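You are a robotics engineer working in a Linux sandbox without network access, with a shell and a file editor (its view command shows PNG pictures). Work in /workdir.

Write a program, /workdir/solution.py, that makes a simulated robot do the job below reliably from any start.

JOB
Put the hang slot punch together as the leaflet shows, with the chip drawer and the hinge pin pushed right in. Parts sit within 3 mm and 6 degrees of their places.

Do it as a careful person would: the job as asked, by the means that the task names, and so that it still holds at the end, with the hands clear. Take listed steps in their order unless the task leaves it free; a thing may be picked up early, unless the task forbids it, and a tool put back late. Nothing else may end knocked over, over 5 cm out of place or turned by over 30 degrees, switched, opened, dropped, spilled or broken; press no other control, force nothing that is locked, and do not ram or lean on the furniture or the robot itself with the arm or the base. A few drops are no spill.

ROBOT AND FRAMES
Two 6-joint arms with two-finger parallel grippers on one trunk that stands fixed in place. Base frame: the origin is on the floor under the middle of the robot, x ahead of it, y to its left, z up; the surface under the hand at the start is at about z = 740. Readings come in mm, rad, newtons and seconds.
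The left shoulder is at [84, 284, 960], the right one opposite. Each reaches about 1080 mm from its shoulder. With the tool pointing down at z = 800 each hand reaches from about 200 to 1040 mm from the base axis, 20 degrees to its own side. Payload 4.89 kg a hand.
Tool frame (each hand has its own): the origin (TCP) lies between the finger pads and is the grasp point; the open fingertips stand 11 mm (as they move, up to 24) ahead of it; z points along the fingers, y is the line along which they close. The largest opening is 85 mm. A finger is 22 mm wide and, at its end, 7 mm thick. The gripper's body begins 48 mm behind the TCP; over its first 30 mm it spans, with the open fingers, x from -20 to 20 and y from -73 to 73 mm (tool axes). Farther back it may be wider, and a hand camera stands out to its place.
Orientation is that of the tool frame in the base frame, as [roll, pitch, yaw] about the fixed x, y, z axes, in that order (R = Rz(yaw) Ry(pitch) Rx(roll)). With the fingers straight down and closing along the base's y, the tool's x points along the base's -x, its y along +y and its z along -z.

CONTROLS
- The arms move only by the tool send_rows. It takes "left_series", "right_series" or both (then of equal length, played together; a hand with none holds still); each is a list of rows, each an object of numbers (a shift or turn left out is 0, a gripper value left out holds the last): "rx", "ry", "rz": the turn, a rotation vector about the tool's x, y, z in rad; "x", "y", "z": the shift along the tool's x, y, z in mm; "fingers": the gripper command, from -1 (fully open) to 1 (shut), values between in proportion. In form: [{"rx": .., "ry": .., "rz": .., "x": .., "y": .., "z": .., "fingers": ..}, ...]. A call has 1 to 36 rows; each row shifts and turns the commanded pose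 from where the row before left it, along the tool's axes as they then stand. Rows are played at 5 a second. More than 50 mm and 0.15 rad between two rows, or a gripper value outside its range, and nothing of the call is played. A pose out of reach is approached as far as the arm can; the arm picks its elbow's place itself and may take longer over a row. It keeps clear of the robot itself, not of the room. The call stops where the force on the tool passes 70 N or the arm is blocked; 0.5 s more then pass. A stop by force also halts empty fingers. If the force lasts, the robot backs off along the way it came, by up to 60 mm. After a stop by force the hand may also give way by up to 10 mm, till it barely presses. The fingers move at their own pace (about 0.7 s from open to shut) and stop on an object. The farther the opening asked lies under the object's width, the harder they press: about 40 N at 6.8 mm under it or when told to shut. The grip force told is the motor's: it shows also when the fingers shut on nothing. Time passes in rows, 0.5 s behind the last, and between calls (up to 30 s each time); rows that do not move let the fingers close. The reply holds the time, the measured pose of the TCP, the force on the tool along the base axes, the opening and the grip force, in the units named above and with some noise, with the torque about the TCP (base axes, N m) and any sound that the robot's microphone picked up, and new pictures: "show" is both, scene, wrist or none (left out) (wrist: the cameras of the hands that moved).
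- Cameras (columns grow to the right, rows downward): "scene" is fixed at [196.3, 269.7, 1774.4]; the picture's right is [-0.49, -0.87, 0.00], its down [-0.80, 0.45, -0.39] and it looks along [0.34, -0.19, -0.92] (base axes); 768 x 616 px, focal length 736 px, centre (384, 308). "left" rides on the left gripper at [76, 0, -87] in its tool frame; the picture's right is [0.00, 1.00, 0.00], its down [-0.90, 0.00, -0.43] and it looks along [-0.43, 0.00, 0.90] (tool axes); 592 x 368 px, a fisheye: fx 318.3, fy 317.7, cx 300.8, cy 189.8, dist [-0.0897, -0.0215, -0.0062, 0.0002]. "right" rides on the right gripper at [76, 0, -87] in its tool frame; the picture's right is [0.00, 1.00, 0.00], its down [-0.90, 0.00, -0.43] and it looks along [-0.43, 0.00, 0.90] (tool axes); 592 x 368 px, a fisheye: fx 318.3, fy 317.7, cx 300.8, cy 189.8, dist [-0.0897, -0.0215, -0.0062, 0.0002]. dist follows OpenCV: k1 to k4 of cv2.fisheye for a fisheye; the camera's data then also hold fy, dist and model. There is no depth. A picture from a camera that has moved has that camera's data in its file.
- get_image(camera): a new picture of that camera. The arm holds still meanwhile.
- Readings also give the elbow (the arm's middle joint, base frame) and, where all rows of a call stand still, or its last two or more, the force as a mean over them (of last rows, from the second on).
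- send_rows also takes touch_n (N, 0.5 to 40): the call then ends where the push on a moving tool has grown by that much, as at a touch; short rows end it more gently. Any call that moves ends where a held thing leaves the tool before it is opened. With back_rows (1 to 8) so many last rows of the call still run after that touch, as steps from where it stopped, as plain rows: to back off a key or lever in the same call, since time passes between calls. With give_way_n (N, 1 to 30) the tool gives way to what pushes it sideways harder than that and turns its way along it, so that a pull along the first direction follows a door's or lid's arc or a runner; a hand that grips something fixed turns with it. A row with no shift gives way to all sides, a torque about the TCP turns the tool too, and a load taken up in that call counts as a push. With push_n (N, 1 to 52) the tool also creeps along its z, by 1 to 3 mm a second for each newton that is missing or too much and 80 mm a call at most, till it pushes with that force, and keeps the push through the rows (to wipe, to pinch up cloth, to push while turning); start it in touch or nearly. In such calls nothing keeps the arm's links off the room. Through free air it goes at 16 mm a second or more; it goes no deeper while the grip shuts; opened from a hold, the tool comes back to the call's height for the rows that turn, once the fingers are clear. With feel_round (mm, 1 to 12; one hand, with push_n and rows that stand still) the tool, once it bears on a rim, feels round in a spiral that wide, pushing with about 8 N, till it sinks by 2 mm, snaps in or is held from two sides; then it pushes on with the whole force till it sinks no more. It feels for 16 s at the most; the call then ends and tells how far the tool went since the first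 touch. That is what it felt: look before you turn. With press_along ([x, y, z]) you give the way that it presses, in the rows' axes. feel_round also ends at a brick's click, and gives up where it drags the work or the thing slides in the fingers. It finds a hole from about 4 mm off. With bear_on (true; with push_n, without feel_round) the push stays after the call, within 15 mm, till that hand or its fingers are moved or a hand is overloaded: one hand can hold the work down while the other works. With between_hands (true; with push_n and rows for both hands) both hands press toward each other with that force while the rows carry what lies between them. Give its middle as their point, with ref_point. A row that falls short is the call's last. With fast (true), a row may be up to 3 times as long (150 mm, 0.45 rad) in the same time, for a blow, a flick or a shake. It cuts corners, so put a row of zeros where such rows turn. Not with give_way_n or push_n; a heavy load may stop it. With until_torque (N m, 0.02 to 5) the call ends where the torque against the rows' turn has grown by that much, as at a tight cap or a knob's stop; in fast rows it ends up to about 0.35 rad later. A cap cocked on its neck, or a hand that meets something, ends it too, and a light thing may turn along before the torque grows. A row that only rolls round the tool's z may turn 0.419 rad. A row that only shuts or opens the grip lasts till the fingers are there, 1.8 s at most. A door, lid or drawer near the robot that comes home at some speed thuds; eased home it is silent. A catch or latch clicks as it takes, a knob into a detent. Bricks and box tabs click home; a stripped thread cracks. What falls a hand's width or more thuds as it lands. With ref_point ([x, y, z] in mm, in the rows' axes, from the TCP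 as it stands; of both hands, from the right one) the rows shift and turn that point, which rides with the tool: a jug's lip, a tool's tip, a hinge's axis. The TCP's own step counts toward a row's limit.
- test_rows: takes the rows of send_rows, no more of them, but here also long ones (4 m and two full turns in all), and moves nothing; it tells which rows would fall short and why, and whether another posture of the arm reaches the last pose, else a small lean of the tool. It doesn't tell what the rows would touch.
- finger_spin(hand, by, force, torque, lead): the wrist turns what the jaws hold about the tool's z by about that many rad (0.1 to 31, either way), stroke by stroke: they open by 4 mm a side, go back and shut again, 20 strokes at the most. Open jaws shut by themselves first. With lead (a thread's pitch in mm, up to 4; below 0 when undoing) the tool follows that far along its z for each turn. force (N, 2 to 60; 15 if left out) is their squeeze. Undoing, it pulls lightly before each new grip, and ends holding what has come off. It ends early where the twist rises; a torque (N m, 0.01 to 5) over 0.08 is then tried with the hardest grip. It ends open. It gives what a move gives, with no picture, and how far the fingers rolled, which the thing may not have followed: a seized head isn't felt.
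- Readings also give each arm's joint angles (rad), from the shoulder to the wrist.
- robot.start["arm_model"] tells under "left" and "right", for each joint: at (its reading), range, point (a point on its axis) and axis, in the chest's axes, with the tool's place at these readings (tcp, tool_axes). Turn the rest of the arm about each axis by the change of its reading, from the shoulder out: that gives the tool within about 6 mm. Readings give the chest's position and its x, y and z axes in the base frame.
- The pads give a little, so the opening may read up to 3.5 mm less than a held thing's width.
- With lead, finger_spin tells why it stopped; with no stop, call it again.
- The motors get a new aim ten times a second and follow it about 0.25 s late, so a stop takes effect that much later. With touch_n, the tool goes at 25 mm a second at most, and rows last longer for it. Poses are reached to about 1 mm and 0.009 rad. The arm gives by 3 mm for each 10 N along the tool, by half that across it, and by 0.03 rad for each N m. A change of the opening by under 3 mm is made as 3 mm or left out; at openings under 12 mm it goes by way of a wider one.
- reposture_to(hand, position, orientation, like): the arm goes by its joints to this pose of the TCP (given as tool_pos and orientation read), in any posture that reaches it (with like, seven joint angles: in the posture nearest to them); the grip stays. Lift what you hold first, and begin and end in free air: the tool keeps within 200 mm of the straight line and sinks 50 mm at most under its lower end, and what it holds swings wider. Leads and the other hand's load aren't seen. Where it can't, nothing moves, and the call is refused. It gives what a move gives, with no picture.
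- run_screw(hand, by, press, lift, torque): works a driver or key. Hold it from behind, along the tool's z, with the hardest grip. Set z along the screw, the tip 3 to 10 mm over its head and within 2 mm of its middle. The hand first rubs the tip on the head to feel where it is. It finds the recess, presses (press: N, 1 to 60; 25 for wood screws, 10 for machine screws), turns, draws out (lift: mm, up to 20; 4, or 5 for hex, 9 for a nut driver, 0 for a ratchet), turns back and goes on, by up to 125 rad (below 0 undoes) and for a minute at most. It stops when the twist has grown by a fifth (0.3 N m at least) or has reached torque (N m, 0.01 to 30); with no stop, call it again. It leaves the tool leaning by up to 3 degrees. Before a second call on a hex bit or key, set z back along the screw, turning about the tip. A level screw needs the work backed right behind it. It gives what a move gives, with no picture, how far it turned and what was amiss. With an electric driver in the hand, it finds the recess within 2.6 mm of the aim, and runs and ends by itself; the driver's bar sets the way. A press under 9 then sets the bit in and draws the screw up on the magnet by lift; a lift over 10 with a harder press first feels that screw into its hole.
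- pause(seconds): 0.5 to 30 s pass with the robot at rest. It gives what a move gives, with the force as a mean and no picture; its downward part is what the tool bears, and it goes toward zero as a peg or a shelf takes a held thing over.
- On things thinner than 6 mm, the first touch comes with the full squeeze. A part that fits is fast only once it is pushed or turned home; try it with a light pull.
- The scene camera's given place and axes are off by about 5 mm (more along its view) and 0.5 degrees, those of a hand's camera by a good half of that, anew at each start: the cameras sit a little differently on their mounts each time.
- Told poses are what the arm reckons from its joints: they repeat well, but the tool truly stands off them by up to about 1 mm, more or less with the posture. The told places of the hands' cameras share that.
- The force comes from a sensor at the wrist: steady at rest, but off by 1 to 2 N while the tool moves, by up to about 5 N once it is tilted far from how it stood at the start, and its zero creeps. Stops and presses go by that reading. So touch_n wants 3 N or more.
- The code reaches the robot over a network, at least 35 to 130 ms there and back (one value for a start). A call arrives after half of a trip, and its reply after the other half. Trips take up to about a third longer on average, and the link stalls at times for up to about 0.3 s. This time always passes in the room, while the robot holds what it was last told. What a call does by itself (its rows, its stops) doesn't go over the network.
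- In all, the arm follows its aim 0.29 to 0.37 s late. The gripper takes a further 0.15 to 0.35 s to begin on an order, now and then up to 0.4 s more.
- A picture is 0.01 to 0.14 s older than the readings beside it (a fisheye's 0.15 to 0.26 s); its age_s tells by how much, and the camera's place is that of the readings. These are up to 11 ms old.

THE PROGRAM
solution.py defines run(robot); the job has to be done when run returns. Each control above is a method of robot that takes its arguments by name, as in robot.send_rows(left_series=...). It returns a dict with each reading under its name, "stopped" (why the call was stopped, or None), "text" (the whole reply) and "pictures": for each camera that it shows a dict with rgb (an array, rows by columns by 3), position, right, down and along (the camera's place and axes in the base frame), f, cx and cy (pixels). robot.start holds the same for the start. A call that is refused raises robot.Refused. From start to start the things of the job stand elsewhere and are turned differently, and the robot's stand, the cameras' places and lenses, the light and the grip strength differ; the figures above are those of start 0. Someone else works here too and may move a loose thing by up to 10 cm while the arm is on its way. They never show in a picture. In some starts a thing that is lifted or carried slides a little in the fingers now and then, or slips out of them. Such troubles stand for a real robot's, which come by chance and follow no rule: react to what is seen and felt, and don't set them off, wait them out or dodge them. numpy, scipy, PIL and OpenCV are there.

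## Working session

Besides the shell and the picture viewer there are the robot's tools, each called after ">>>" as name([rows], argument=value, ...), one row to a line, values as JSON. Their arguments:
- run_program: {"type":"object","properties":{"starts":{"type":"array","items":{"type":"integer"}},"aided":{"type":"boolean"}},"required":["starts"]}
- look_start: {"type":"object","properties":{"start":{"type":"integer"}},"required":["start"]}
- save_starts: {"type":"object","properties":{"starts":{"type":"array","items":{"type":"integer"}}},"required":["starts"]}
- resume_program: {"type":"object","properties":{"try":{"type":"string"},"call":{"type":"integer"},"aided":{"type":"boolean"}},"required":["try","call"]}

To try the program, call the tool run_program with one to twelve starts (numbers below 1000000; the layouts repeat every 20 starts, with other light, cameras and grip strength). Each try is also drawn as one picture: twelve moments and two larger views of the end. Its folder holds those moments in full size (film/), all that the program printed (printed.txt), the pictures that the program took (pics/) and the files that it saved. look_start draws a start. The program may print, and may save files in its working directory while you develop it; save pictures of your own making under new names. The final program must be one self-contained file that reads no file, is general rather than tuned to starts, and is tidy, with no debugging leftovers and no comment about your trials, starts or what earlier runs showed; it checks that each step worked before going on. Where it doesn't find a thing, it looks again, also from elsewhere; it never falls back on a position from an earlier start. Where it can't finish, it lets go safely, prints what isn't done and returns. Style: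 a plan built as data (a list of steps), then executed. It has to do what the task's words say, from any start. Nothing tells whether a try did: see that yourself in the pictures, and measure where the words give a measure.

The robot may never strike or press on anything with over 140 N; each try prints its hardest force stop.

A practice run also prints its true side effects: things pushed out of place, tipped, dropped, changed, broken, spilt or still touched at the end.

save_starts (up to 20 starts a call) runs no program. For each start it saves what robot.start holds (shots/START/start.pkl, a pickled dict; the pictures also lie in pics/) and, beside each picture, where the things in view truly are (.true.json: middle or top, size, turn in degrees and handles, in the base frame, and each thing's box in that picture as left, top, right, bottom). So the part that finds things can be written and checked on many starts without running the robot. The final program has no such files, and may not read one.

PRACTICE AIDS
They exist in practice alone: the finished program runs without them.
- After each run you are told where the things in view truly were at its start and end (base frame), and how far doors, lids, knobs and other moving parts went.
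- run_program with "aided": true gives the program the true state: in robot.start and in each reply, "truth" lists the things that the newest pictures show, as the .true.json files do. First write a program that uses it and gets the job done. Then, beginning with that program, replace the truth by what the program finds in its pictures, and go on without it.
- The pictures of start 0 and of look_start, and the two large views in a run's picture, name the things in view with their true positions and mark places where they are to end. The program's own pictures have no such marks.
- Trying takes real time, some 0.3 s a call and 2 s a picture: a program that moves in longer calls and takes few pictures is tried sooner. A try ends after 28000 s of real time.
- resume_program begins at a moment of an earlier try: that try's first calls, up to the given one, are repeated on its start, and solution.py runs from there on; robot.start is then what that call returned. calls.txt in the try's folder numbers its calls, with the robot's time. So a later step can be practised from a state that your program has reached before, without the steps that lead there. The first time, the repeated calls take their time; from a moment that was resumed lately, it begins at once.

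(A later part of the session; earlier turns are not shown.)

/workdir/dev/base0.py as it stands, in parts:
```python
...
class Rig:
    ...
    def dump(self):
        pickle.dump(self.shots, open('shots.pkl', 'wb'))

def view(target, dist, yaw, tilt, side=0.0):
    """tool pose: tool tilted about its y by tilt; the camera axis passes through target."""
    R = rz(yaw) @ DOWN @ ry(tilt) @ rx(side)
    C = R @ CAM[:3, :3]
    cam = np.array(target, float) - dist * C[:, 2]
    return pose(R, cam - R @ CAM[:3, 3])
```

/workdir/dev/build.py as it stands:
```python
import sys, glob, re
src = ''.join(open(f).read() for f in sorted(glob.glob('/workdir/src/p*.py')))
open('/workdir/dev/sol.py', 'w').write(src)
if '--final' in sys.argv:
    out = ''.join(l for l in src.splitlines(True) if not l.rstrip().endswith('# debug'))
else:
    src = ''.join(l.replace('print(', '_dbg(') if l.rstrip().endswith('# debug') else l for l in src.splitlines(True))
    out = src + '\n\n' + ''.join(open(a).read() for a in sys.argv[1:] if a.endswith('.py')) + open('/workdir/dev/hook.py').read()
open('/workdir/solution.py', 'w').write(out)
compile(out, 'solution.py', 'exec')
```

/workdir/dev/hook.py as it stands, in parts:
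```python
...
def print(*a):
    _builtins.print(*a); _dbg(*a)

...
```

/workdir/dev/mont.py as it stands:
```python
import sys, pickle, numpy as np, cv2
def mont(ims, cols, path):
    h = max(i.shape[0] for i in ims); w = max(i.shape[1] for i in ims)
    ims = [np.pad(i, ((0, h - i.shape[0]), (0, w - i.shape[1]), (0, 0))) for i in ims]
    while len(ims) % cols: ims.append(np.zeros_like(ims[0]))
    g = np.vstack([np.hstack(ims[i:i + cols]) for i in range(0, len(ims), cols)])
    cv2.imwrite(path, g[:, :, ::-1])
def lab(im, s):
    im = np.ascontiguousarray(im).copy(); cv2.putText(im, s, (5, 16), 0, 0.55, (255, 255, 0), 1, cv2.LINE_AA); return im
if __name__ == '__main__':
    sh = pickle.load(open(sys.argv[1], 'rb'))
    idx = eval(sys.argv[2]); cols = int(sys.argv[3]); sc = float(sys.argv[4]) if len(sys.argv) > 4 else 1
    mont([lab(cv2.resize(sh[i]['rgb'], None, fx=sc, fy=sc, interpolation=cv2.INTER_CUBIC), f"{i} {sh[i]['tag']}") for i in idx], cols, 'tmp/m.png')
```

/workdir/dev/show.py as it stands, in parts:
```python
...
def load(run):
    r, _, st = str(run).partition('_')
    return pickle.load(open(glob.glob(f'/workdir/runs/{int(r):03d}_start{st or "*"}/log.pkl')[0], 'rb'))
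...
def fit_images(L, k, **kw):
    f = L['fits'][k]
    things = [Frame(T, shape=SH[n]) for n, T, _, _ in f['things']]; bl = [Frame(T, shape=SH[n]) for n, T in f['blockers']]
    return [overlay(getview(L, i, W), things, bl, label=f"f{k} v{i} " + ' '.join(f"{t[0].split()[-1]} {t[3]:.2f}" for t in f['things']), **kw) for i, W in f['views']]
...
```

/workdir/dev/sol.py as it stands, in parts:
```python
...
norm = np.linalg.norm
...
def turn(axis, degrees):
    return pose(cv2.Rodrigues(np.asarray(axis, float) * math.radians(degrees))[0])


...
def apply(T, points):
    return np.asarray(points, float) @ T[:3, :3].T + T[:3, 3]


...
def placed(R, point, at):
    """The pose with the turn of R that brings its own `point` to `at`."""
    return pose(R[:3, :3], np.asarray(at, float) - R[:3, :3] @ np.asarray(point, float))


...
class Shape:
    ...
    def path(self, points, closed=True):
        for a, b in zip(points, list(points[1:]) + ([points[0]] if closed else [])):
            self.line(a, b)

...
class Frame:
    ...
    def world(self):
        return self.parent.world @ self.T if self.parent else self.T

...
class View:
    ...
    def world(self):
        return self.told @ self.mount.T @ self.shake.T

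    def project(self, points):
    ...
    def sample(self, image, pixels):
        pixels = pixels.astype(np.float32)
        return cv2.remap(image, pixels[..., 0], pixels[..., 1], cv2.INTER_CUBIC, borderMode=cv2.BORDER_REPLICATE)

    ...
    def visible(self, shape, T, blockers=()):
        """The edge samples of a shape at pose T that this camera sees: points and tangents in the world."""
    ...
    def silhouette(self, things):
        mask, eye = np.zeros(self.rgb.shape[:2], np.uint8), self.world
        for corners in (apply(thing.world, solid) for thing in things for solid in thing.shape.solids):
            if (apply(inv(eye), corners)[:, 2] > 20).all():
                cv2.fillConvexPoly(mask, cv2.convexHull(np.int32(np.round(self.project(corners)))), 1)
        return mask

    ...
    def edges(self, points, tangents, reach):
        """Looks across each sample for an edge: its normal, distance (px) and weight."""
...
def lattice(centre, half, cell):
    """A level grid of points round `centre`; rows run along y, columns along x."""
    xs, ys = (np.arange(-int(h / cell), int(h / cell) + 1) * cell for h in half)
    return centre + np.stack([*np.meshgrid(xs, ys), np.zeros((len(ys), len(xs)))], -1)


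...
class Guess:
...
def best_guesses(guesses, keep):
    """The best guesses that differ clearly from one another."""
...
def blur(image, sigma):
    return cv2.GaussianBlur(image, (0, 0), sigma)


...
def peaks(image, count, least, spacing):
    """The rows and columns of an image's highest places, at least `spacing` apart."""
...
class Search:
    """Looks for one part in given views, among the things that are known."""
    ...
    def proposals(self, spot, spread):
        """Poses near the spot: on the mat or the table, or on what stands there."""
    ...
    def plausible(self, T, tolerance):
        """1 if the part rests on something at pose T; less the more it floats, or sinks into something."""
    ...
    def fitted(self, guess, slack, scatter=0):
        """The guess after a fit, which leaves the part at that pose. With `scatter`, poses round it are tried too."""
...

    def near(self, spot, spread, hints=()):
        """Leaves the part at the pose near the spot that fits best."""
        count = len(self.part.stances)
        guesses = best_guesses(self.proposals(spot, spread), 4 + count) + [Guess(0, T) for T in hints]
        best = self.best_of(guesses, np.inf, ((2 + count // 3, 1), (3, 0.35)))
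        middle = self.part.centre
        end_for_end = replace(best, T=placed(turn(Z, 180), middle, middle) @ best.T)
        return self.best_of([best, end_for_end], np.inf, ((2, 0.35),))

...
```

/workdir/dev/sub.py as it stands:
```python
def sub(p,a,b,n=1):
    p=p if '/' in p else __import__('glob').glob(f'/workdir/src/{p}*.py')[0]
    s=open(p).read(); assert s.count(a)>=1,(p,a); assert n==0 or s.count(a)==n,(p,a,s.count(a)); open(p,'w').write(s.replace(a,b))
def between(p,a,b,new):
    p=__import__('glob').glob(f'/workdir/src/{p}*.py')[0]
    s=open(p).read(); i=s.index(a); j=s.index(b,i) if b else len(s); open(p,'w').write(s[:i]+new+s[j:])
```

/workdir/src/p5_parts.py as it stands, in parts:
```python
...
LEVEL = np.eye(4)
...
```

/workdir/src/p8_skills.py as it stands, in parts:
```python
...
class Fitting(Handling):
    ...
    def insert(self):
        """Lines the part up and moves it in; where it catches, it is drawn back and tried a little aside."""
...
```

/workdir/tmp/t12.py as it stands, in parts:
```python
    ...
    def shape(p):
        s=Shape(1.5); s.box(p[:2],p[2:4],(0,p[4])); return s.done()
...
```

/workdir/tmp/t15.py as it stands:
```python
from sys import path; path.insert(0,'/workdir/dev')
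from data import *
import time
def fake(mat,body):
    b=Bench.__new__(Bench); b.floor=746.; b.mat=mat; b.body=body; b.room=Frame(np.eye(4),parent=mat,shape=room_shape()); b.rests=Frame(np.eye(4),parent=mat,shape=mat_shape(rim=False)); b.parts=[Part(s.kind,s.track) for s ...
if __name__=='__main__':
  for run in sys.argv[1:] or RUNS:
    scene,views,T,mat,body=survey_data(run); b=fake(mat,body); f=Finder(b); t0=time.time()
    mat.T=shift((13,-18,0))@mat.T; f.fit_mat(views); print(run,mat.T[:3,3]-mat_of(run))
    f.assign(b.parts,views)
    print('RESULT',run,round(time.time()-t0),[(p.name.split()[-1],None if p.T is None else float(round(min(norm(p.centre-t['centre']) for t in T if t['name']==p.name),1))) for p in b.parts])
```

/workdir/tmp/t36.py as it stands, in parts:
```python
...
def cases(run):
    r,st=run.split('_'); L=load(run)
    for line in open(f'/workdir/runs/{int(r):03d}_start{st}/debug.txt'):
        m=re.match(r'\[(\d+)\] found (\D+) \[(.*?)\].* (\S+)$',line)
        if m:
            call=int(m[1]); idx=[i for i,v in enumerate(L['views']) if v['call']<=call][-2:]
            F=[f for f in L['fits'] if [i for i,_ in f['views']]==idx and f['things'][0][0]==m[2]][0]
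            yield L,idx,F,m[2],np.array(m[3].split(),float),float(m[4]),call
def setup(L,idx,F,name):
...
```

```bash
cd /workdir; export OMP_NUM_THREADS=1 OPENBLAS_NUM_THREADS=1; for d in 009_start11 010_start31 013_start91 016_start131; do grep "found return spring" runs/$d/debug.txt 2>/dev/null| cut -c1-120; done; python3 - <<'E'
import sys; sys.path.insert(0,'/workdir/dev')
from show import *
L=load('19_151'); ims=[]
idx=[i for i,v in enumerate(L['views']) if 248<v['call']<276]; print([(i,L['views'][i]['call']) for i in idx])
last={}
for k,f in enumerate(L['fits']):
    key=tuple(i for i,_ in f['views'])
    if key[0] in idx and 'spring' in f['things'][0][0]: last[key]=k
print(last)
for key,k in last.items():
    if len(key)==3: ims+=fit_images(L,k,first_only=True,size=(400,330))
mont(ims,3,'/workdir/tmp/m.png')
E
```

```text
[136] found return spring [440.5  56.2 753.7] [ 0. -0.  1.] 15 [0.72 0.54] 0.59
[150] found return spring [442.7  52.7 751.4] [-1.  0.  0.] 91 [0.21 0.55] 0.09
[160] found return spring [434.  -33.8 753.5] [-0.  0.  1.] -5 [0.6  0.66] 0.62
[187] found return spring [530.5 398.3 746.6] [-1. -0.  0.] 53 [0.58 0.56] 0.57
[179] found return spring [440.6  54.6 753.6] [0.001 0.001 1.   ] 170 [0.7  0.54] 0.58
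[210] found return spring [532.7 396.3 744.6] [-1.     0.    -0.001] -90 [0.58 0.5 ] 0.52
[(64, 251), (65, 255), (66, 258), (67, 269), (68, 272), (69, 275)]
{(64, 65): 431, (64, 65, 66): 432, (67, 68): 449, (67, 68, 69): 450}
```

View /workdir/tmp/m.png

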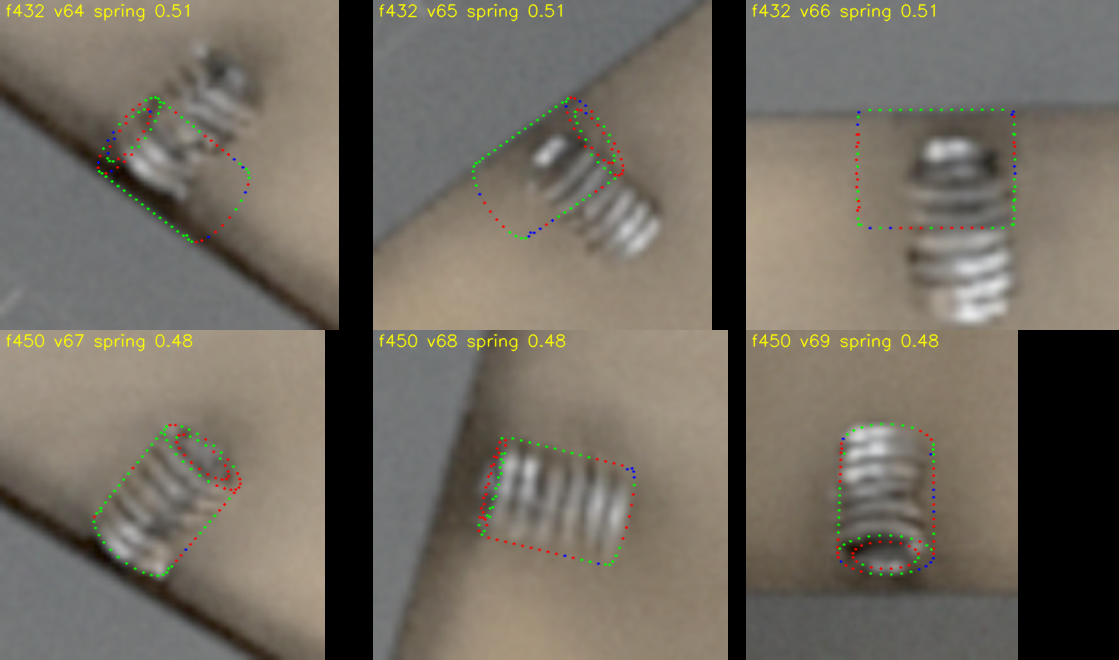

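```bash
cd /workdir; cat tmp/t55.py; cat tmp/t58.py; grep -n "def spring_shape" -A16 src/p2_shapes.py; grep -H "found return spring" runs/01[3-9]_*/debug.txt | grep -v -E "1\.  *\] |0\.99[0-9]\] " | awk '$NF>0.35' | cut -c6-130
```

```text
from t36 import *
rng=np.random.default_rng(0)
for run in argv[2:]:
    for L,idx,F,name,c,old,call in cases(run):
        if argv[1]!='all' and argv[1] not in name: continue
        out=[]; t0=time.time()
        for r in range(3):
            b,p,views,truth=setup(L,idx,F,name); f=Finder(b)
            tt=min([t for t in truth if t['name']==name],key=lambda t:norm(c-t['centre']),default=None)
            if r==2: p.stances=p.kind.stances
            sc=f.best_pose(p,views,c+np.r_[rng.uniform(-5,5,2),0])
            dy=(heading(p.world)-tt['yaw']-90+180)%360-180 if tt else 0
            out.append((round(float(sc),2),round(float(norm(p.centre-tt['centre'])),1) if tt else 99,round(dy)))
        print(run,call,name.split()[-1],'old',old,out,round((time.time()-t0)/3,1),flush=True)
"""true/false close-look scores per kind from debug logs"""
import sys,re,glob,pickle,numpy as np,collections
R=collections.defaultdict(list)
for d in sorted(sum((glob.glob(f'/workdir/runs/{int(a):03d}_start*') for a in sys.argv[1:]),[])):
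    L=pickle.load(open(d+'/log.pkl','rb'))
    for line in open(d+'/debug.txt'):
        m=re.match(r'\[(\d+)\] found (\D+) \[(.*?)\] \[(.*?)\].* (\S+)$',line)
        if not m: continue
        call,name,c,sc=int(m[1]),m[2],np.array(m[3].split(),float),float(m[5])
        truth=[t for v in [v for v in L['views'] if v['call']<=call][-2:] for t in v['truth'] or [] if t['name']==name]
        dist=min([np.linalg.norm(c-t['centre']) for t in truth],default=99)
        R[name,dist<4.5,c[2]>775].append((sc,d[-7:].replace('start','').replace('tart','').replace('art','')+':'+str(call)))
for k in sorted(R):
    v=sorted(R[k]); 
    print(k,len(v),' '.join(f'{s}' + (f'({t})' if (s<0.5 if k[1] else s>0.38) else '') for s,t in (v[:16] if k[1] else v[::-1][:12])))
170:def spring_shape():
171-    """Origin under the middle; the axis is z."""
172-    s = Shape(gap=1.0)
173-    s.line(0.8 * Z, 14.8 * Z, 5.8)
174-    for z in (0.3, 15.3):
175-        s.arc(z * Z, X, Y, 5.8, n=28)
176-        s.arc(z * Z, X, Y, 4.0, n=20)
177-    s.drum(0.2 * Z, 15.4 * Z, X, Y, 5.8)
178-    return s.done()
179-
180-
181-def lever_shape():
182-    """Origin in the middle of the bore; the lever reaches out to -x."""
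183-    s, ys = Shape(), (-27.7, 27.7)
184-    back = [(7.6, 8.8), (6.3, 11.8), (3.3, 13.1), (-46.7, 14.8), (-99.1, 11.5), (-99.1, 3)]
185-    for y in ys:
186-        s.path([(x, y, z) for x, z in back + [(-7.8, 3), (-7.8, -9.6), (7.6, -9.6)]])
013_start80/debug.txt:[186] found return spring [510.2 394.3 753.1] [-0.  0.  1.] 18 [0.66 0.71] 0.67
013_start81/debug.txt:[168] found return spring [348.  335.8 753.6] [0. 0. 1.] -8 [0.65 0.62] 0.62
013_start82/debug.txt:[135] found return spring [441.1  84.2 753.3] [0. 0. 1.] -21 [0.74 0.69] 0.7
013_start82/debug.txt:[161] found return spring [284.4 255.  753.4] [-0. -0.  1.] -3 [0.7  0.51] 0.56
013_start83/debug.txt:[147] found return spring [369.5  49.6 753.3] [ 0. -0.  1.] 10 [0.75 0.64] 0.67
013_start83/debug.txt:[175] found return spring [482.6 369.2 753.4] [ 0. -0.  1.] 6 [0.77 0.7 ] 0.72
013_start84/debug.txt:[140] found return spring [364.8  85.3 753.4] [0. 0. 1.] -22 [0.7  0.61] 0.63
013_start85/debug.txt:[158] found return spring [682.8 382.  753.8] [ 0. -0.  1.] 9 [0.82 0.68] 0.72
013_start86/debug.txt:[138] found return spring [613.5 142.6 753.3] [-0. -0.  1.] -12 [0.69 0.57] 0.6
013_start86/debug.txt:[164] found return spring [464.5 255.8 753.6] [0. 0. 1.] -1 [0.66 0.5 ] 0.54
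013_start87/debug.txt:[134] found return spring [532.9 322.  753.5] [0. 0. 1.] 10 [0.71 0.58] 0.62
013_start87/debug.txt:[162] found return spring [670.7 116.8 753.5] [-0.  0.  1.] -7 [0.69 0.57] 0.6
013_start88/debug.txt:[460] found return spring [264.8 155.5 751.3] [-1.     0.001 -0.001] -129 [0.46 0.54] 0.4
013_start91/debug.txt:[136] found return spring [440.5  56.2 753.7] [ 0. -0.  1.] 15 [0.72 0.54] 0.59
013_start91/debug.txt:[160] found return spring [434.  -33.8 753.5] [-0.  0.  1.] -5 [0.6  0.66] 0.62
013_start91/debug.txt:[187] found return spring [530.5 398.3 746.6] [-1. -0.  0.] 53 [0.58 0.56] 0.57
013_start94/debug.txt:[79] found return spring [385.6  76.6 753.7] [ 0. -0.  1.] 8 [0.6  0.62] 0.61
013_start94/debug.txt:[90] found return spring [385.5  76.6 753.7] [ 0. -0.  1.] -3 [0.6  0.47] 0.5
013_start94/debug.txt:[116] found return spring [385.5  76.3 753.7] [0. 0. 1.] 4 [0.62 0.62] 0.62
013_start94/debug.txt:[211] found return spring [385.6  76.5 753.7] [0. 0. 1.] 11 [0.61 0.53] 0.55
013_start96/debug.txt:[161] found return spring [660.  251.5 753.3] [-0.  0.  1.] -13 [0.66 0.57] 0.59
015_start110/debug.txt:[221] found return spring [576.  186.5 753.4] [0. 0. 1.] 12 [0.72 0.69] 0.7
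015_start112/debug.txt:[259] found return spring [374.3 382.7 753.4] [ 0. -0.  1.] -9 [0.73 0.6 ] 0.64
015_start113/debug.txt:[195] found return spring [650.1 260.9 753.6] [0. 0. 1.] 0 [0.77 0.58] 0.63
015_start115/debug.txt:[194] found return spring [445.3 379.  753.7] [-0. -0.  1.] -7 [0.71 0.71] 0.71
015_start115/debug.txt:[226] found return spring [491.7 327.8 753.4] [ 0. -0.  1.] 11 [0.75 0.73] 0.73
015_start117/debug.txt:[170] found return spring [463.8 192.8 753.7] [ 0. -0.  1.] 1 [0.73 0.64] 0.66
015_start117/debug.txt:[202] found return spring [383.6 295.5 753.4] [ 0. -0.  1.] 5 [0.74 0.58] 0.62
015_start118/debug.txt:[201] found return spring [498.7 125.  753.6] [ 0. -0.  1.] -7 [0.7  0.64] 0.65
015_start119/debug.txt:[239] found return spring [525.9 431.1 753.8] [ 0. -0.  1.] -3 [0.63 0.66] 0.61
015_start82/debug.txt:[181] found return spring [441.1  84.3 753.7] [0. 0. 1.] -1 [0.75 0.59] 0.63
015_start82/debug.txt:[211] found return spring [284.  255.2 753.6] [ 0. -0.  1.] 6 [0.78 0.58] 0.63
015_start84/debug.txt:[188] found return spring [433.9 -12.7 753.7] [ 0. -0.  1.] 5 [0.75 0.61] 0.64
015_start84/debug.txt:[219] found return spring [364.9  85.1 753.4] [-0.  0.  1.] -2 [0.62 0.56] 0.57
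015_start88/debug.txt:[191] found return spring [372.1   3.1 753.4] [-0. -0.  1.] 16 [0.7  0.57] 0.52
015_start88/debug.txt:[223] found return spring [264.2 156.9 753.2] [0. 0. 1.] 3 [0.7  0.62] 0.64
015_start94/debug.txt:[254] found return spring [415.3 336.4 753.7] [0. 0. 1.] 8 [0.67 0.67] 0.67
016_start120/debug.txt:[298] found return spring [510.9 394.4 753.3] [-0.  0.  1.] -149 [0.61 0.7 ] 0.63
016_start121/debug.txt:[198] found return spring [348.2 336.3 753.3] [0. 0. 1.] 162 [0.62 0.75] 0.65
016_start122/debug.txt:[63] found return spring [440.2  83.1 753.9] [0. 0. 1.] 158 [0.49 0.39] 0.42
016_start122/debug.txt:[308] found return spring [283.3 254.1 753.2] [-0.  0.  1.] -16 [0.62 0.39] 0.45
016_start122/debug.txt:[344] found return spring [471.1  52.8 751.1] [-1.     0.001 -0.   ] 94 [0.4  0.51] 0.43
016_start122/debug.txt:[391] found return spring [470.6  50.1 752.5] [-1.     0.002 -0.004] -32 [0.45 0.43] 0.44
016_start122/debug.txt:[463] found return spring [470.7  51.6 750.3] [-1.  0.  0.] 9 [0.44 0.37] 0.39
016_start122/debug.txt:[593] found return spring [472.6  53.6 751.9] [-1. -0.  0.] -177 [0.41 0.36] 0.37
016_start122/debug.txt:[605] found return spring [470.2  53.8 752.7] [-1.     0.001 -0.001] -48 [0.55 0.42] 0.45
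016_start122/debug.txt:[650] found return spring [470.9  53.9 752.7] [-1.     0.002  0.001] 70 [0.54 0.37] 0.41
016_start122/debug.txt:[778] found return spring [470.2  53.9 752.6] [-1.    -0.001  0.   ] 97 [0.57 0.44] 0.46
016_start122/debug.txt:[924] found return spring [471.8  52.8 750. ] [-1.     0.001  0.   ] 72 [0.41 0.5 ] 0.43
016_start122/debug.txt:[1009] found return spring [471.1  53.6 751.7] [-1.  0.  0.] -180 [0.51 0.45] 0.47
016_start123/debug.txt:[217] found return spring [481.1 368.4 753.4] [ 0. -0.  1.] -8 [0.67 0.62] 0.63
016_start124/debug.txt:[177] found return spring [365.6  85.4 753. ] [0. 0. 1.] -15 [0.73 0.66] 0.68
016_start124/debug.txt:[216] found return spring [434.4 -11.8 753.3] [-0.  0.  1.] 175 [0.75 0.55] 0.6
016_start126/debug.txt:[182] found return spring [464.7 255.7 753.5] [0. 0. 1.] -7 [0.67 0.67] 0.67
016_start126/debug.txt:[214] found return spring [613.3 142.6 753.5] [0. 0. 1.] 1 [0.73 0.57] 0.61
016_start128/debug.txt:[204] found return spring [372.2   3.2 753.7] [-0.  0.  1.] 178 [0.81 0.54] 0.61
016_start129/debug.txt:[181] found return spring [380.1 368.1 753.3] [-0. -0.  1.] 166 [0.65 0.65] 0.65
016_start131/debug.txt:[210] found return spring [532.7 396.3 744.6] [-1.     0.    -0.001] -90 [0.58 0.5 ] 0.52
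017_start133/debug.txt:[183] found return spring [650.  260.8 753.5] [0. 0. 1.] 167 [0.72 0.58] 0.85
017_start134/debug.txt:[75] found return spring [353.8 122.7 753.8] [ 0. -0.  1.] 5 [0.72 0.68] 0.96
017_start139/debug.txt:[202] found return spring [508.9 390.6 753.2] [ 0. -0.  1.] 5 [0.64 0.63] 0.88
017_start141/debug.txt:[302] found return spring [347.8 336.6 753.7] [-0.  0.  1.] -5 [0.71 0.68] 0.96
019_start136/debug.txt:[195] found return spring [659.6 251.2 753.4] [ 0. -0.  1.] 164 [0.65 0.68] 0.91
019_start136/debug.txt:[225] found return spring [417.8 210.4 753.5] [ 0. -0.  1.] -175 [0.58 0.6 ] 0.82
019_start144/debug.txt:[92] found return spring [434.  -12.1 753.5] [ 0. -0.  1.] 21 [0.72 0.66] 0.93
019_start144/debug.txt:[256] found return spring [365.1  85.  753.2] [0. 0. 1.] 177 [0.66 0.67] 0.92
019_start146/debug.txt:[173] found return spring [464.7 256.2 753.1] [ 0. -0.  1.] 164 [0.75 0.64] 0.93
019_start146/debug.txt:[204] found return spring [613.7 143.2 753.3] [-0. -0.  1.] -169 [0.77 0.61] 0.9
019_start147/debug.txt:[205] found return spring [532.7 323.2 753.9] [-0.  0.  1.] 29 [0.63 0.64] 0.87
019_start148/debug.txt:[211] found return spring [266.2 159.5 747.2] [-1.    -0.002 -0.001] 124 [0.37 0.56] 0.39
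019_start149/debug.txt:[206] found return spring [303.7 292.  753.5] [-0. -0.  1.] 153 [0.78 0.72] 1.02
019_start150/debug.txt:[85] found return spring [576.  185.3 753.2] [ 0. -0.  1.] -165 [0.64 0.64] 0.89
019_start150/debug.txt:[222] found return spring [575.9 185.5 753.4] [0. 0. 1.] 180 [0.67 0.71] 0.95
019_start150/debug.txt:[284] found return spring [556.5 423.7 751.3] [-1.    -0.001  0.003] -25 [0.48 0.67] 0.73
019_start151/debug.txt:[255] found return spring [534.5 389.6 744.6] [-1.    -0.002 -0.002] -133 [0.54 0.46] 0.64
019_start151/debug.txt:[272] found return spring [535.1 396.3 744.3] [-1. -0. -0.] 100 [0.57 0.46] 0.68
019_start152/debug.txt:[203] found return spring [374.7 382.5 753. ] [-0.  0.  1.] -22 [0.66 0.69] 0.93
019_start153/debug.txt:[209] found return spring [447.7 212.7 753.5] [ 0. -0.  1.] 61 [0.63 0.68] 0.89
```

```bash
cd /workdir; cat tmp/t36.py | head -60; grep -n "found return spring" -A3 runs/019_start148/debug.txt | cut -c1-160; grep -n "found return spring" -A3 runs/019_start150/debug.txt | cut -c1-160 | tail -12
```

```text
"""close stage on run 010 close-ups"""
from sys import path, argv; path.insert(0,'/workdir/dev')
from data import *
import sol, re; sol.print=lambda *a:0
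from t15 import fake
from t35 import stats
def cases(run):
    r,st=run.split('_'); L=load(run)
    for line in open(f'/workdir/runs/{int(r):03d}_start{st}/debug.txt'):
        m=re.match(r'\[(\d+)\] found (\D+) \[(.*?)\].* (\S+)$',line)
        if m:
            call=int(m[1]); idx=[i for i,v in enumerate(L['views']) if v['call']<=call][-2:]
            F=[f for f in L['fits'] if [i for i,_ in f['views']]==idx and f['things'][0][0]==m[2]][0]
            yield L,idx,F,m[2],np.array(m[3].split(),float),float(m[4]),call
def setup(L,idx,F,name):
    body=Part(BODY); body.put(next(T for n,T in F['blockers'] if 'body' in n)); b=fake(Frame(next(T for n,T in F['blockers'] if n=='mat'),shape=mat_shape()),body)
    for n,T in F['blockers']:
        for p in b.parts:
            if p.name==n and p.T is None:
                if min(norm(apply(body.T@s.seat,p.shape.centre)-apply(T,p.shape.centre)) for s in PLAN if s.kind is p.kind)<6: p.put(inv(body.T)@T,None,body); p.fitted=True
                else: p.lay(T)
                break
    p=next(p for p in b.parts if p.name==name and p.T is None)
    truth=[t for i in idx for t in L['views'][i]['truth']]
    return b,p,[getview(L,i) for i in idx],truth
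if __name__=='__main__':
  rng=np.random.default_rng(0)
  for run in argv[1:]:
    for L,idx,F,name,c,old,call in cases(run):
        if run=='10_23' and call>330: break
        b,p,views,truth=setup(L,idx,F,name); f=Finder(b); t0=time.time()
        try: sc=f.best_pose(p,views,c+np.r_[rng.uniform(-5,5,2),0])
        except Trouble as e: print(run,call,e); continue
        d=min([norm(p.centre-t['centre']) for t in truth if t['name']==name],default=99)
        print(run,call,'TRUE ' if d<5 else 'false',name.split()[-1],'old',old,'new',round(sc,2),'d',round(d,1),f.taken(p,p.world),stats(Search(b,p,views),p) if p.kind.slight else '',round(time.time()-t0,1),flush=True)
87:[181] found return spring [371.5   3.8 754.6] [ 0.001 -0.001  1.   ] 17 [0.65 0.47] 0.72
88-[182]    grasp cost 0.0
89-[184] pick left [371.5   3.3 775.5] [-0. -0.  0.] -4 (0, 0, 9) 31.6 moved [ 0.  -0.5 -0.1] [0.65 0.47 0.4 ]
90-[189] grip 11.2 40.6 [ 1.1 -0.4  0.6] [-0.065  0.    -0.454 -0.    -0.003 -0.   ]
--
98:[211] found return spring [266.2 159.5 747.2] [-1.    -0.002 -0.001] 124 [0.37 0.56] 0.39
99-[217]    likely [([265.0, 157.0, 753.0], 0.73), ([527.0, 29.0, 753.0], 0.26), ([261.0, 377.0, 753.0], 0.21)]
100:[223] found return spring [263.7 157.  753.6] [ 0.    -0.003  1.   ] 30 [0.72 0.72] 1.0
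101-[224]    grasp cost 0.0
102-[226] pick left [263.8 156.9 774.5] [-0. -0.  0.] -1 (0, 0, 9) 31.6 moved [ 0.1 -0.1 -0.1] [0.72 0.73 0.67]
103-[232] grip 11.7 40.5 [ 0.8 -0.6  0. ] [-0.672  0.    -0.661  0.    -0.004 -0.   ]
119-[262] grip 10.7 26.5 [-0.6  0.2  0.3] [ 0.274 -0.     0.565 -0.    -0.002 -0.   ]
--
126:[278] found return spring [560.4 271.2 752.3] [-1. -0.  0.] 120 [0.28 0.26] 0.11
127:[284] found return spring [556.5 423.7 751.3] [-1.    -0.001  0.003] -25 [0.48 0.67] 0.73
128-[284]    grasp cost inf
129-[284]    grasp cost inf
130-[285]    grasp cost 73.1
--
135:[310] found return spring [588.3 381.7 753.4] [ 0.001 -0.001  1.   ] 5 [0.71 0.62] 0.89
136-[311]    grasp cost 0.0
137-[313] pick left [588.1 382.  774.3] [-0. -0.  0.] 6 (0, 0, 9) 31.6 moved [-0.1  0.2 -0. ] [0.71 0.61 0.73]
138-[319] grip 11.1 26.6 [ 0.9  0.1 -0.2] [ 0.448  0.     0.345 -0.     0.003 -0.   ]
```

```bash
cd /workdir; export OMP_NUM_THREADS=1 OPENBLAS_NUM_THREADS=1; cat > tmp/t73.py <<'E'
from t36 import *
import pickle, glob
rng=np.random.default_rng(0); OUT=[]; CUR=[]
_r=Search.rating
def maps(s):
    if not hasattr(s,'_m'):
        s._m=[]
        for v,nov in zip(s.views,s.novelties):
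            grey=np.log(v.soft+8).mean(2)
            free=cv2.erode(np.float32(nov>0.9),np.ones((3,3),np.uint8))
            gx,gy=(cv2.Sobel(grey,cv2.CV_32F,*d)/8 for d in ((1,0),(0,1)))
            busy=np.sqrt(blur(free*(grey-blur(grey,1.5))**2,1.5))
            s._m.append((busy,gx*free,gy*free,nov))
    return s._m
def rating(s):
    r=_r(s); p=s.part; F=[]
    for v,sp,(busy,gx,gy,nov) in zip(s.views,s.sparkles,maps(s)):
        m=cv2.erode(v.silhouette([p]),np.ones((2,2),np.uint8))>0
        if m.sum()<20: F.append([0]*9); continue
        ring=(cv2.dilate(np.uint8(m),np.ones((13,13),np.uint8))>0)&~(cv2.dilate(np.uint8(m),np.ones((6,6),np.uint8))>0)
        a=v.project(p.centre+p.world[:3,2])-v.project(p.centre); a/=norm(a)+1e-9
        al=((gx[m]*a[0]+gy[m]*a[1])**2).mean(); ac=((gx[m]*a[1]-gy[m]*a[0])**2).mean()
        pts,tan=v.visible(p.shape,p.world,[*s.known,*v.grippers])
        if len(pts):
            n,off,w=v.edges(pts,tan,2); nv=v.sample(nov,v.project(pts)[None])[0].clip(0,1); ns=(w*np.exp(-off**2)*nv).sum()/max(len(pts),40)
        else: ns=0
        F.append([sp[m].mean(),np.percentile(sp[m],20),busy[m].mean(),np.percentile(busy[m],20),busy[ring].mean(),sp[ring].mean(),al,ac,ns])
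    CUR.append(dict(T=p.world,r=r,pl=s.plausible(p.world,2),score=p.score,scores=p.scores.copy(),F=np.array(F,float)))
    return r
Search.rating=rating
runs=[d.split('/')[-1].replace('_start','_').lstrip('0') for d in sorted(glob.glob('/workdir/runs/01[35679]_*'))][int(argv[1])::2]
for run in runs:
    try: C=list(cases(run))
    except Exception as e: print(run,'skip',e); continue
    for L,idx,F,name,c,old,call in C:
        if 'spring' not in name or c[2]>770: continue
        if run in('13_88','16_122') and old<0.3 and rng.random()<0.6: continue
        b,p,views,truth=setup(L,idx,F,name); CUR.clear()
        tt=min([t for t in truth if t['name']==name],key=lambda t:norm(c-t['centre']),default=None)
        if tt and norm(c-tt['centre'])>20: tt=None
        s=Search(b,p,views); g=s.near(c+np.r_[rng.uniform(-5,5,2),0],22); n=len(CUR)
        if tt:
            R=turn(Z,tt['yaw']+90)@turn(Y,90) if 45<tt['tilt']<135 else LEVEL
            for k in (0,1): s.fitted(Guess(0,placed(R,p.shape.centre,tt['centre'])),np.inf,0.35*k)
        OUT.append(dict(run=run,call=call,tt=tt,G=list(CUR),n=n,old=old))
pickle.dump(OUT,open(f'/workdir/tmp/springs{argv[1]}.pkl','wb')); print(len(OUT))
E
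cd tmp; (timeout 570 python3 t73.py 0 > a.txt 2>&1 & timeout 570 python3 t73.py 1 > b.txt 2>&1; wait); tail -5 a.txt b.txt
```

```text
tail: option used in invalid context -- 5
```

```bash
cd /workdir/tmp; tail -n 5 a.txt; tail -n 5 b.txt; cat > t74.py <<'E'
import pickle,numpy as np,sys
np.set_printoptions(suppress=True,linewidth=200,precision=3)
D=sum((pickle.load(open(f'/workdir/tmp/springs{k}.pkl','rb')) for k in (0,1)),[])
def err(g,tt):
    if tt is None: return 99,99
    c=g['T'][:3,3]+7.8*g['T'][:3,2]; ax=g['T'][:3,2]
    a=np.radians(tt['yaw']+90); t=np.array([np.cos(a),np.sin(a),0]) if 45<tt['tilt']<135 else np.array([0,0,1.])
    return round(float(np.linalg.norm(c-tt['centre'])),1), round(float(np.degrees(np.arccos(min(1,abs(ax@t))))))
if __name__=='__main__':
  for d in D:
    g=max(d['G'][:d['n']],key=lambda g:g['r']*g['pl']); e=err(g,d['tt']); lying=d['tt'] and 45<d['tt']['tilt']<135
    if d['tt'] and (lying or e[0]>3.5 or e[1]>20) or (not d['tt'] and g['r']*g['pl']>0.35):
        print(d['run'],d['call'],'LYING' if lying else '', 'best',round(g['r']*g['pl'],2),e,g['F'].mean(0)*(100,100,100,100,100,100,1000,1000,1))
        if d['tt']:
            good=[h for h in d['G'] if err(h,d['tt'])[0]<3.5 and err(h,d['tt'])[1]<20]
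            if good and not any(g is h for h in good):
                h=max(good,key=lambda g:g['r']*g['pl']); print('      true', 'seen' if any(h is x for x in d['G'][:d['n']]) else 'unseen',round(h['r']*h['pl'],2),err(h,d['tt']),h['F'].mean(0)*(100,100,100,100,100,100,1000,1000,1))
  print(len(D), sum(d['tt'] is not None for d in D))
E
python3 t74.py
```

```text
101
71
13_88 460  best 0.68 (3.3, 90) [3.174 1.939 4.101 1.507 1.311 1.077 2.74  2.886 0.406]
      true unseen 0.86 (0.2, 0) [3.335 2.199 4.192 1.664 1.259 0.914 3.303 2.369 0.602]
16_122 344 LYING best 0.61 (1.2, 1) [2.957 1.66  3.964 2.337 1.039 0.718 1.824 3.278 0.462]
16_122 391 LYING best 0.64 (1.9, 8) [2.776 1.813 3.79  2.445 1.006 0.707 1.61  2.904 0.459]
16_122 463 LYING best 0.54 (1.5, 8) [3.595 2.175 4.725 2.962 0.85  0.62  2.845 3.69  0.406]
16_122 524 LYING best 0.46 (2.3, 1) [2.529 1.154 3.507 1.615 1.02  0.711 1.497 1.949 0.411]
16_122 593 LYING best 0.55 (2.5, 1) [2.736 1.23  3.737 1.763 1.169 0.775 2.105 1.978 0.403]
16_122 605 LYING best 0.63 (2.6, 1) [2.704 1.479 3.707 2.261 1.093 0.756 1.359 2.456 0.486]
16_122 650 LYING best 0.57 (2.6, 0) [2.918 1.539 3.811 2.093 1.172 0.793 1.946 2.043 0.452]
16_122 720 LYING best 0.47 (2.5, 7) [2.333 1.069 3.067 1.487 1.413 0.995 1.271 1.731 0.393]
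16_122 778 LYING best 0.65 (2.8, 1) [2.81  1.443 3.684 2.037 1.148 0.743 1.417 2.263 0.502]
16_122 924 LYING best 0.61 (1.4, 10) [2.751 1.435 3.768 2.286 1.181 0.889 1.745 2.836 0.459]
16_122 1009 LYING best 0.65 (2.0, 1) [2.926 1.614 3.741 2.174 1.23  0.842 1.964 1.981 0.483]
19_151 255 LYING best 0.65 (7.7, 88) [2.81  1.256 5.461 1.665 1.662 0.985 1.595 8.583 0.415]
      true unseen 0.73 (1.0, 2) [3.217 2.146 5.279 3.6   1.736 0.945 3.647 2.016 0.553]
19_151 272 LYING best 0.68 (0.4, 2) [2.961 1.822 5.14  3.243 1.993 0.948 4.249 1.417 0.516]
13_91 187 LYING best 0.79 (2.5, 2) [3.804 2.585 7.014 4.99  2.168 1.646 5.735 2.407 0.573]
16_131 210 LYING best 0.73 (1.1, 1) [3.224 2.008 4.776 3.055 1.212 1.147 2.949 2.188 0.538]
19_148 211  best 0.57 (2.9, 90) [2.801 1.595 3.891 1.391 1.428 1.018 1.909 2.53  0.396]
      true unseen 0.87 (0.3, 0) [3.072 1.819 4.221 1.8   1.327 0.923 2.294 2.528 0.576]
19_150 284 LYING best 0.72 (1.7, 1) [3.103 1.962 4.521 3.106 0.876 0.629 2.492 2.335 0.564]
172 153
```

```bash
cd /workdir; export OMP_NUM_THREADS=1 OPENBLAS_NUM_THREADS=1; python3 - <<'E'
import sys; sys.path.insert(0,'/workdir/dev')
from sub import *
sub('p7', '''    def near(self, spot, spread, hints=()):
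        """Leaves the part at the pose near the spot that fits best."""
        count = len(self.part.stances)
        guesses = best_guesses(self.proposals(spot, spread), 4 + count) + [Guess(0, T) for T in hints]
''', '''    def glint(self, spot, spread):
        """The place near the spot that sparkles most from all sides."""
        grid = lattice(spot, (spread, spread), 1)
        sparkles = [view.sample(blur(sparkle, 6), view.project(grid)) for view, sparkle in zip(self.views, self.sparkles)]
        return grid[peaks(np.prod(sparkles, 0), 1, -1, 1)[0]]

    def near(self, spot, spread, hints=()):
        """Leaves the part at the pose near the spot that fits best."""
        count = len(self.part.stances)
        guesses = best_guesses(self.proposals(spot, spread), 4 + count) + [Guess(0, T) for T in hints]
        if self.part.kind.tint is None:
            guesses += best_guesses(self.proposals(self.glint(spot, spread), 3), 7)
''')
sub('p7', '''        sparkles = [view.sample(blur(sparkle, 6), view.project(grid)) for view, sparkle in zip(self.views, self.sparkles)]
        return grid[peaks(np.prod(sparkles, 0), 1, -1, 1)[0]]
''', '''        maps = [view.sample(blur(sparkle, 6), view.project(grid)) for view, sparkle in zip(self.views, self.sparkles)]
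        return grid[peaks(np.prod(maps, 0), 1, -1, 1)[0]]
''')
E
python3 dev/build.py; cd tmp; (timeout 570 python3 t73.py 0 > a.txt 2>&1 & timeout 570 python3 t73.py 1 > b.txt 2>&1; wait); cat a.txt b.txt; python3 t74.py | cut -c1-60
```

```text
101
71
16_122 344 LYING best 0.61 (1.2, 1) [2.957 1.66  3.964 2.337
16_122 391 LYING best 0.64 (1.9, 8) [2.778 1.812 3.792 2.447
16_122 463 LYING best 0.53 (2.6, 7) [3.609 2.158 4.796 3.1  
16_122 524 LYING best 0.54 (3.1, 5) [2.868 1.562 3.966 2.556
16_122 593 LYING best 0.55 (2.5, 1) [2.736 1.23  3.737 1.763
16_122 605 LYING best 0.63 (2.6, 1) [2.704 1.479 3.707 2.261
16_122 650 LYING best 0.57 (2.6, 0) [2.918 1.539 3.811 2.093
16_122 720 LYING best 0.51 (3.1, 31) [2.742 1.512 3.677 2.35
      true unseen 0.46 (0.4, 0) [2.8   1.757 3.717 2.519 1.0
16_122 778 LYING best 0.65 (2.8, 1) [2.81  1.443 3.684 2.037
16_122 924 LYING best 0.59 (0.8, 10) [2.952 1.826 4.011 2.52
16_122 1009 LYING best 0.65 (2.0, 1) [2.926 1.614 3.741 2.17
19_151 255 LYING best 0.64 (7.8, 88) [2.828 1.261 5.478 1.64
      true unseen 0.73 (1.0, 2) [3.217 2.146 5.279 3.6   1.7
19_151 272 LYING best 0.72 (5.2, 4) [3.079 1.746 6.024 3.138
      true unseen 0.7 (0.1, 0) [2.998 1.865 5.182 3.322 1.99
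13_91 187 LYING best 0.79 (2.5, 2) [3.804 2.585 7.014 4.99  
16_131 210 LYING best 0.73 (1.1, 1) [3.224 2.008 4.776 3.055
19_150 284 LYING best 0.72 (1.7, 1) [3.103 1.962 4.521 3.106
172 153
```

```bash
cd /workdir/tmp; export OMP_NUM_THREADS=1 OPENBLAS_NUM_THREADS=1; cat > t75.py <<'E'
from t36 import *
from t74 import err
for L,idx,F,name,c,old,call in cases('19_151'):
    if call not in (255,272): continue
    b,p,views,truth=setup(L,idx,F,name); tt=min([t for t in truth if t['name']==name],key=lambda t:norm(c-t['centre']))
    s=Search(b,p,views); print(call,tt['centre'],b.mat.T[:3,3],[ (v.world[:3,3]-tt['centre']).round() for v in views])
    for z in (745,753):
        gl=s.glint(np.r_[c[:2],z],22); print(' glint',gl)
        for g in best_guesses(s.proposals(gl,3),7):
            h=s.fitted(g,np.inf); print('   ',round(g.score,2),apply(g.T,p.shape.centre).round(1),err(dict(T=g.T),tt),'->',round(h.score,2),err(dict(T=h.T),tt))
E
python3 t75.py
```

```text
255 [532.0, 397.0, 745.0] [531.753 -18.026 745.411] [array([-60.,  64., 162.]), array([-61., -75., 165.])]
 glint [531.5 388.6 745. ]
    0.19 [534.3 390.7 745.8] (6.8, 90) -> 0.55 (6.9, 88)
    0.09 [531.5 385.8 745.8] (11.2, 60) -> 0.34 (11.5, 60)
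    0.05 [532.9 385.8 751.8] (13.1, 30) -> 0.35 (12.9, 29)
    0.05 [534.3 390.  751.8] (10.0, 30) -> 0.38 (10.1, 32)
    0.02 [528.7 391.4 751.8] (9.4, 0) -> 0.47 (9.2, 0)
    0.02 [534.3 391.4 745.8] (6.1, 60) -> 0.43 (6.0, 60)
    0.0 [528.7 385.8 747.6] (12.0, 90) -> 0.35 (11.9, 90)
 glint [528.5 391.6 753. ]
    0.13 [531.3 390.9 745.8] (6.2, 90) -> 0.41 (6.5, 89)
    0.1 [525.7 394.4 745.8] (6.9, 30) -> 0.24 (6.7, 32)
    0.08 [529.9 394.4 745.8] (3.4, 60) -> 0.49 (3.7, 58)
    0.07 [531.3 394.4 745.8] (2.8, 0) -> 0.57 (2.8, 1)
    0.06 [530.6 394.4 747.6] (3.9, 90) -> 0.49 (4.0, 90)
    0.02 [525.7 388.8 745.8] (10.4, 45) -> 0.24 (9.9, 48)
272 [535.0, 396.0, 745.0] [531.753 -18.026 745.411] [array([-50.,  68., 157.]), array([-88., -28., 158.])]
 glint [533.1 390.3 745. ]
    0.18 [531.7 393.1 745.8] (4.5, 88) -> 0.46 (4.5, 86)
    0.12 [534.5 393.1 747.6] (3.9, 90) -> 0.55 (3.9, 90)
    0.07 [530.3 387.5 745.8] (9.7, 47) -> 0.28 (9.7, 47)
    0.05 [533.8 391.7 745.8] (4.5, 2) -> 0.62 (4.8, 1)
    0.03 [535.9 387.5 745.8] (8.6, 43) -> 0.27 (8.9, 46)
    0.03 [533.1 393.1 745.8] (3.6, 77) -> 0.41 (3.3, 76)
 glint [530.1 391.3 753. ]
    0.17 [532.2 393.4 745.8] (3.9, 88) -> 0.48 (4.0, 87)
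    0.12 [527.3 394.1 745.8] (8.0, 32) -> 0.35 (8.0, 29)
    0.11 [532.9 394.1 747.6] (3.8, 90) -> 0.49 (3.7, 90)
    0.09 [532.2 394.1 745.8] (3.5, 2) -> 0.46 (3.9, 2)
    0.08 [530.1 394.1 745.8] (5.3, 62) -> 0.34 (5.5, 61)
    0.04 [527.3 388.5 745.8] (10.8, 43) -> 0.34 (10.7, 40)
```

```bash
cd /workdir; export OMP_NUM_THREADS=1 OPENBLAS_NUM_THREADS=1; python3 - <<'E'
import sys; sys.path.insert(0,'/workdir/dev')
from sub import *
between('p7', "    def glint(self, spot, spread):", "    def near(self", '''    def glint(self, spot, spread):
        """The middle of the patch near the spot that sparkles from all sides."""
        grid, total = lattice(spot, (spread, spread), 1), 1
        for view, sparkle in zip(self.views, self.sparkles):
            total *= view.sample(blur(np.minimum(sparkle, self.part.kind.sparkle), 7), view.project(grid))
        return grid[peaks(total, 1, -1, 1)[0]]

''')
sub('p7', "            guesses += best_guesses(self.proposals(self.glint(spot, spread), 3), 7)\n", "            guesses += self.proposals(self.glint(spot, spread), 1)\n")
E
python3 dev/build.py; cd tmp; sed -i 's/for g in best_guesses(s.proposals(gl,3),7):/for g in s.proposals(gl,1):/; s/h=s.fitted(g,np.inf); print/h=s.fitted(g,np.inf); h.score>0.5 and print/' t75.py; python3 t75.py; (timeout 570 python3 t73.py 0 > a.txt 2>&1 & timeout 570 python3 t73.py 1 > b.txt 2>&1; wait); cat a.txt b.txt; python3 t74.py | cut -c1-120
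```

```text
255 [532.0, 397.0, 745.0] [531.753 -18.026 745.411] [array([-60.,  64., 162.]), array([-61., -75., 165.])]
 glint [531.5 392.6 745. ]
    0.04 [531.5 393.3 745.8] (3.8, 0) -> 0.51 (3.7, 0)
    0.02 [532.2 393.3 745.8] (3.8, 15) -> 0.56 (3.9, 14)
    0.0 [531.5 393.3 745.8] (3.8, 15) -> 0.52 (4.0, 15)
    -0.03 [532.2 393.3 745.8] (3.8, 30) -> 0.51 (3.3, 28)
 glint [528.5 394.6 753. ]
    0.06 [529.2 395.3 747.6] (4.2, 90) -> 0.56 (4.5, 90)
272 [535.0, 396.0, 745.0] [531.753 -18.026 745.411] [array([-50.,  68., 157.]), array([-88., -28., 158.])]
 glint [534.1 392.3 745. ]
    0.15 [533.4 393.  745.8] (3.5, 88) -> 0.5 (3.5, 88)
    0.13 [534.8 393.  747.6] (4.0, 90) -> 0.53 (3.9, 90)
    0.06 [534.1 391.6 745.8] (4.6, 2) -> 0.67 (4.8, 2)
    0.02 [533.4 393.  745.8] (3.5, 17) -> 0.52 (3.8, 17)
    0.02 [534.8 391.6 745.8] (4.5, 32) -> 0.51 (4.4, 33)
    -0.0 [534.1 392.3 745.8] (3.9, 13) -> 0.51 (4.1, 15)
 glint [531.1 393.3 753. ]
    0.07 [531.8 394.  745.8] (3.9, 17) -> 0.53 (3.8, 19)
    0.05 [531.8 394.  747.6] (4.6, 90) -> 0.6 (4.5, 90)
101
71
16_122 344 LYING best 0.61 (1.2, 1) [2.957 1.66  3.964 2.337 1.039 0.718 1.824 3.278 0.462]
16_122 391 LYING best 0.64 (1.9, 8) [2.778 1.812 3.792 2.447 1.007 0.708 1.61  2.911 0.46 ]
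16_122 463 LYING best 0.54 (1.5, 8) [3.595 2.175 4.725 2.962 0.85  0.62  2.845 3.69  0.407]
16_122 524 LYING best 0.53 (2.3, 18) [2.871 1.624 3.994 2.652 0.854 0.628 1.856 2.943 0.408]
16_122 593 LYING best 0.59 (1.7, 9) [3.214 1.781 4.437 2.626 0.823 0.587 2.471 3.381 0.448]
16_122 605 LYING best 0.63 (3.3, 1) [2.676 1.452 3.667 2.225 1.138 0.79  1.314 2.392 0.489]
16_122 650 LYING best 0.57 (2.6, 0) [2.918 1.539 3.811 2.093 1.172 0.793 1.946 2.043 0.452]
16_122 720 LYING best 0.64 (3.2, 10) [2.831 1.855 3.764 2.648 1.084 0.756 1.656 3.042 0.462]
16_122 778 LYING best 0.65 (2.8, 1) [2.81  1.443 3.684 2.037 1.148 0.743 1.417 2.263 0.502]
16_122 924 LYING best 0.6 (1.2, 9) [2.743 1.44  3.758 2.289 1.169 0.882 1.735 2.815 0.458]
16_122 1009 LYING best 0.65 (2.0, 1) [2.926 1.614 3.741 2.174 1.23  0.842 1.964 1.981 0.483]
19_151 255 LYING best 0.74 (1.1, 2) [3.203 2.135 5.26  3.576 1.72  0.933 3.605 2.022 0.558]
19_151 272 LYING best 0.69 (5.1, 3) [3.093 1.744 6.008 3.09  1.956 1.063 8.013 1.723 0.429]
      true unseen 0.7 (0.1, 0) [2.998 1.865 5.182 3.322 1.999 0.942 4.264 1.522 0.524]
13_91 187 LYING best 0.79 (2.5, 2) [3.804 2.585 7.014 4.99  2.168 1.646 5.735 2.407 0.573]
16_131 210 LYING best 0.73 (1.3, 1) [3.221 2.004 4.767 3.032 1.211 1.145 2.939 2.184 0.541]
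19_150 284 LYING best 0.74 (1.5, 1) [3.095 1.964 4.504 3.073 0.833 0.588 2.47  2.325 0.575]
172 153
```

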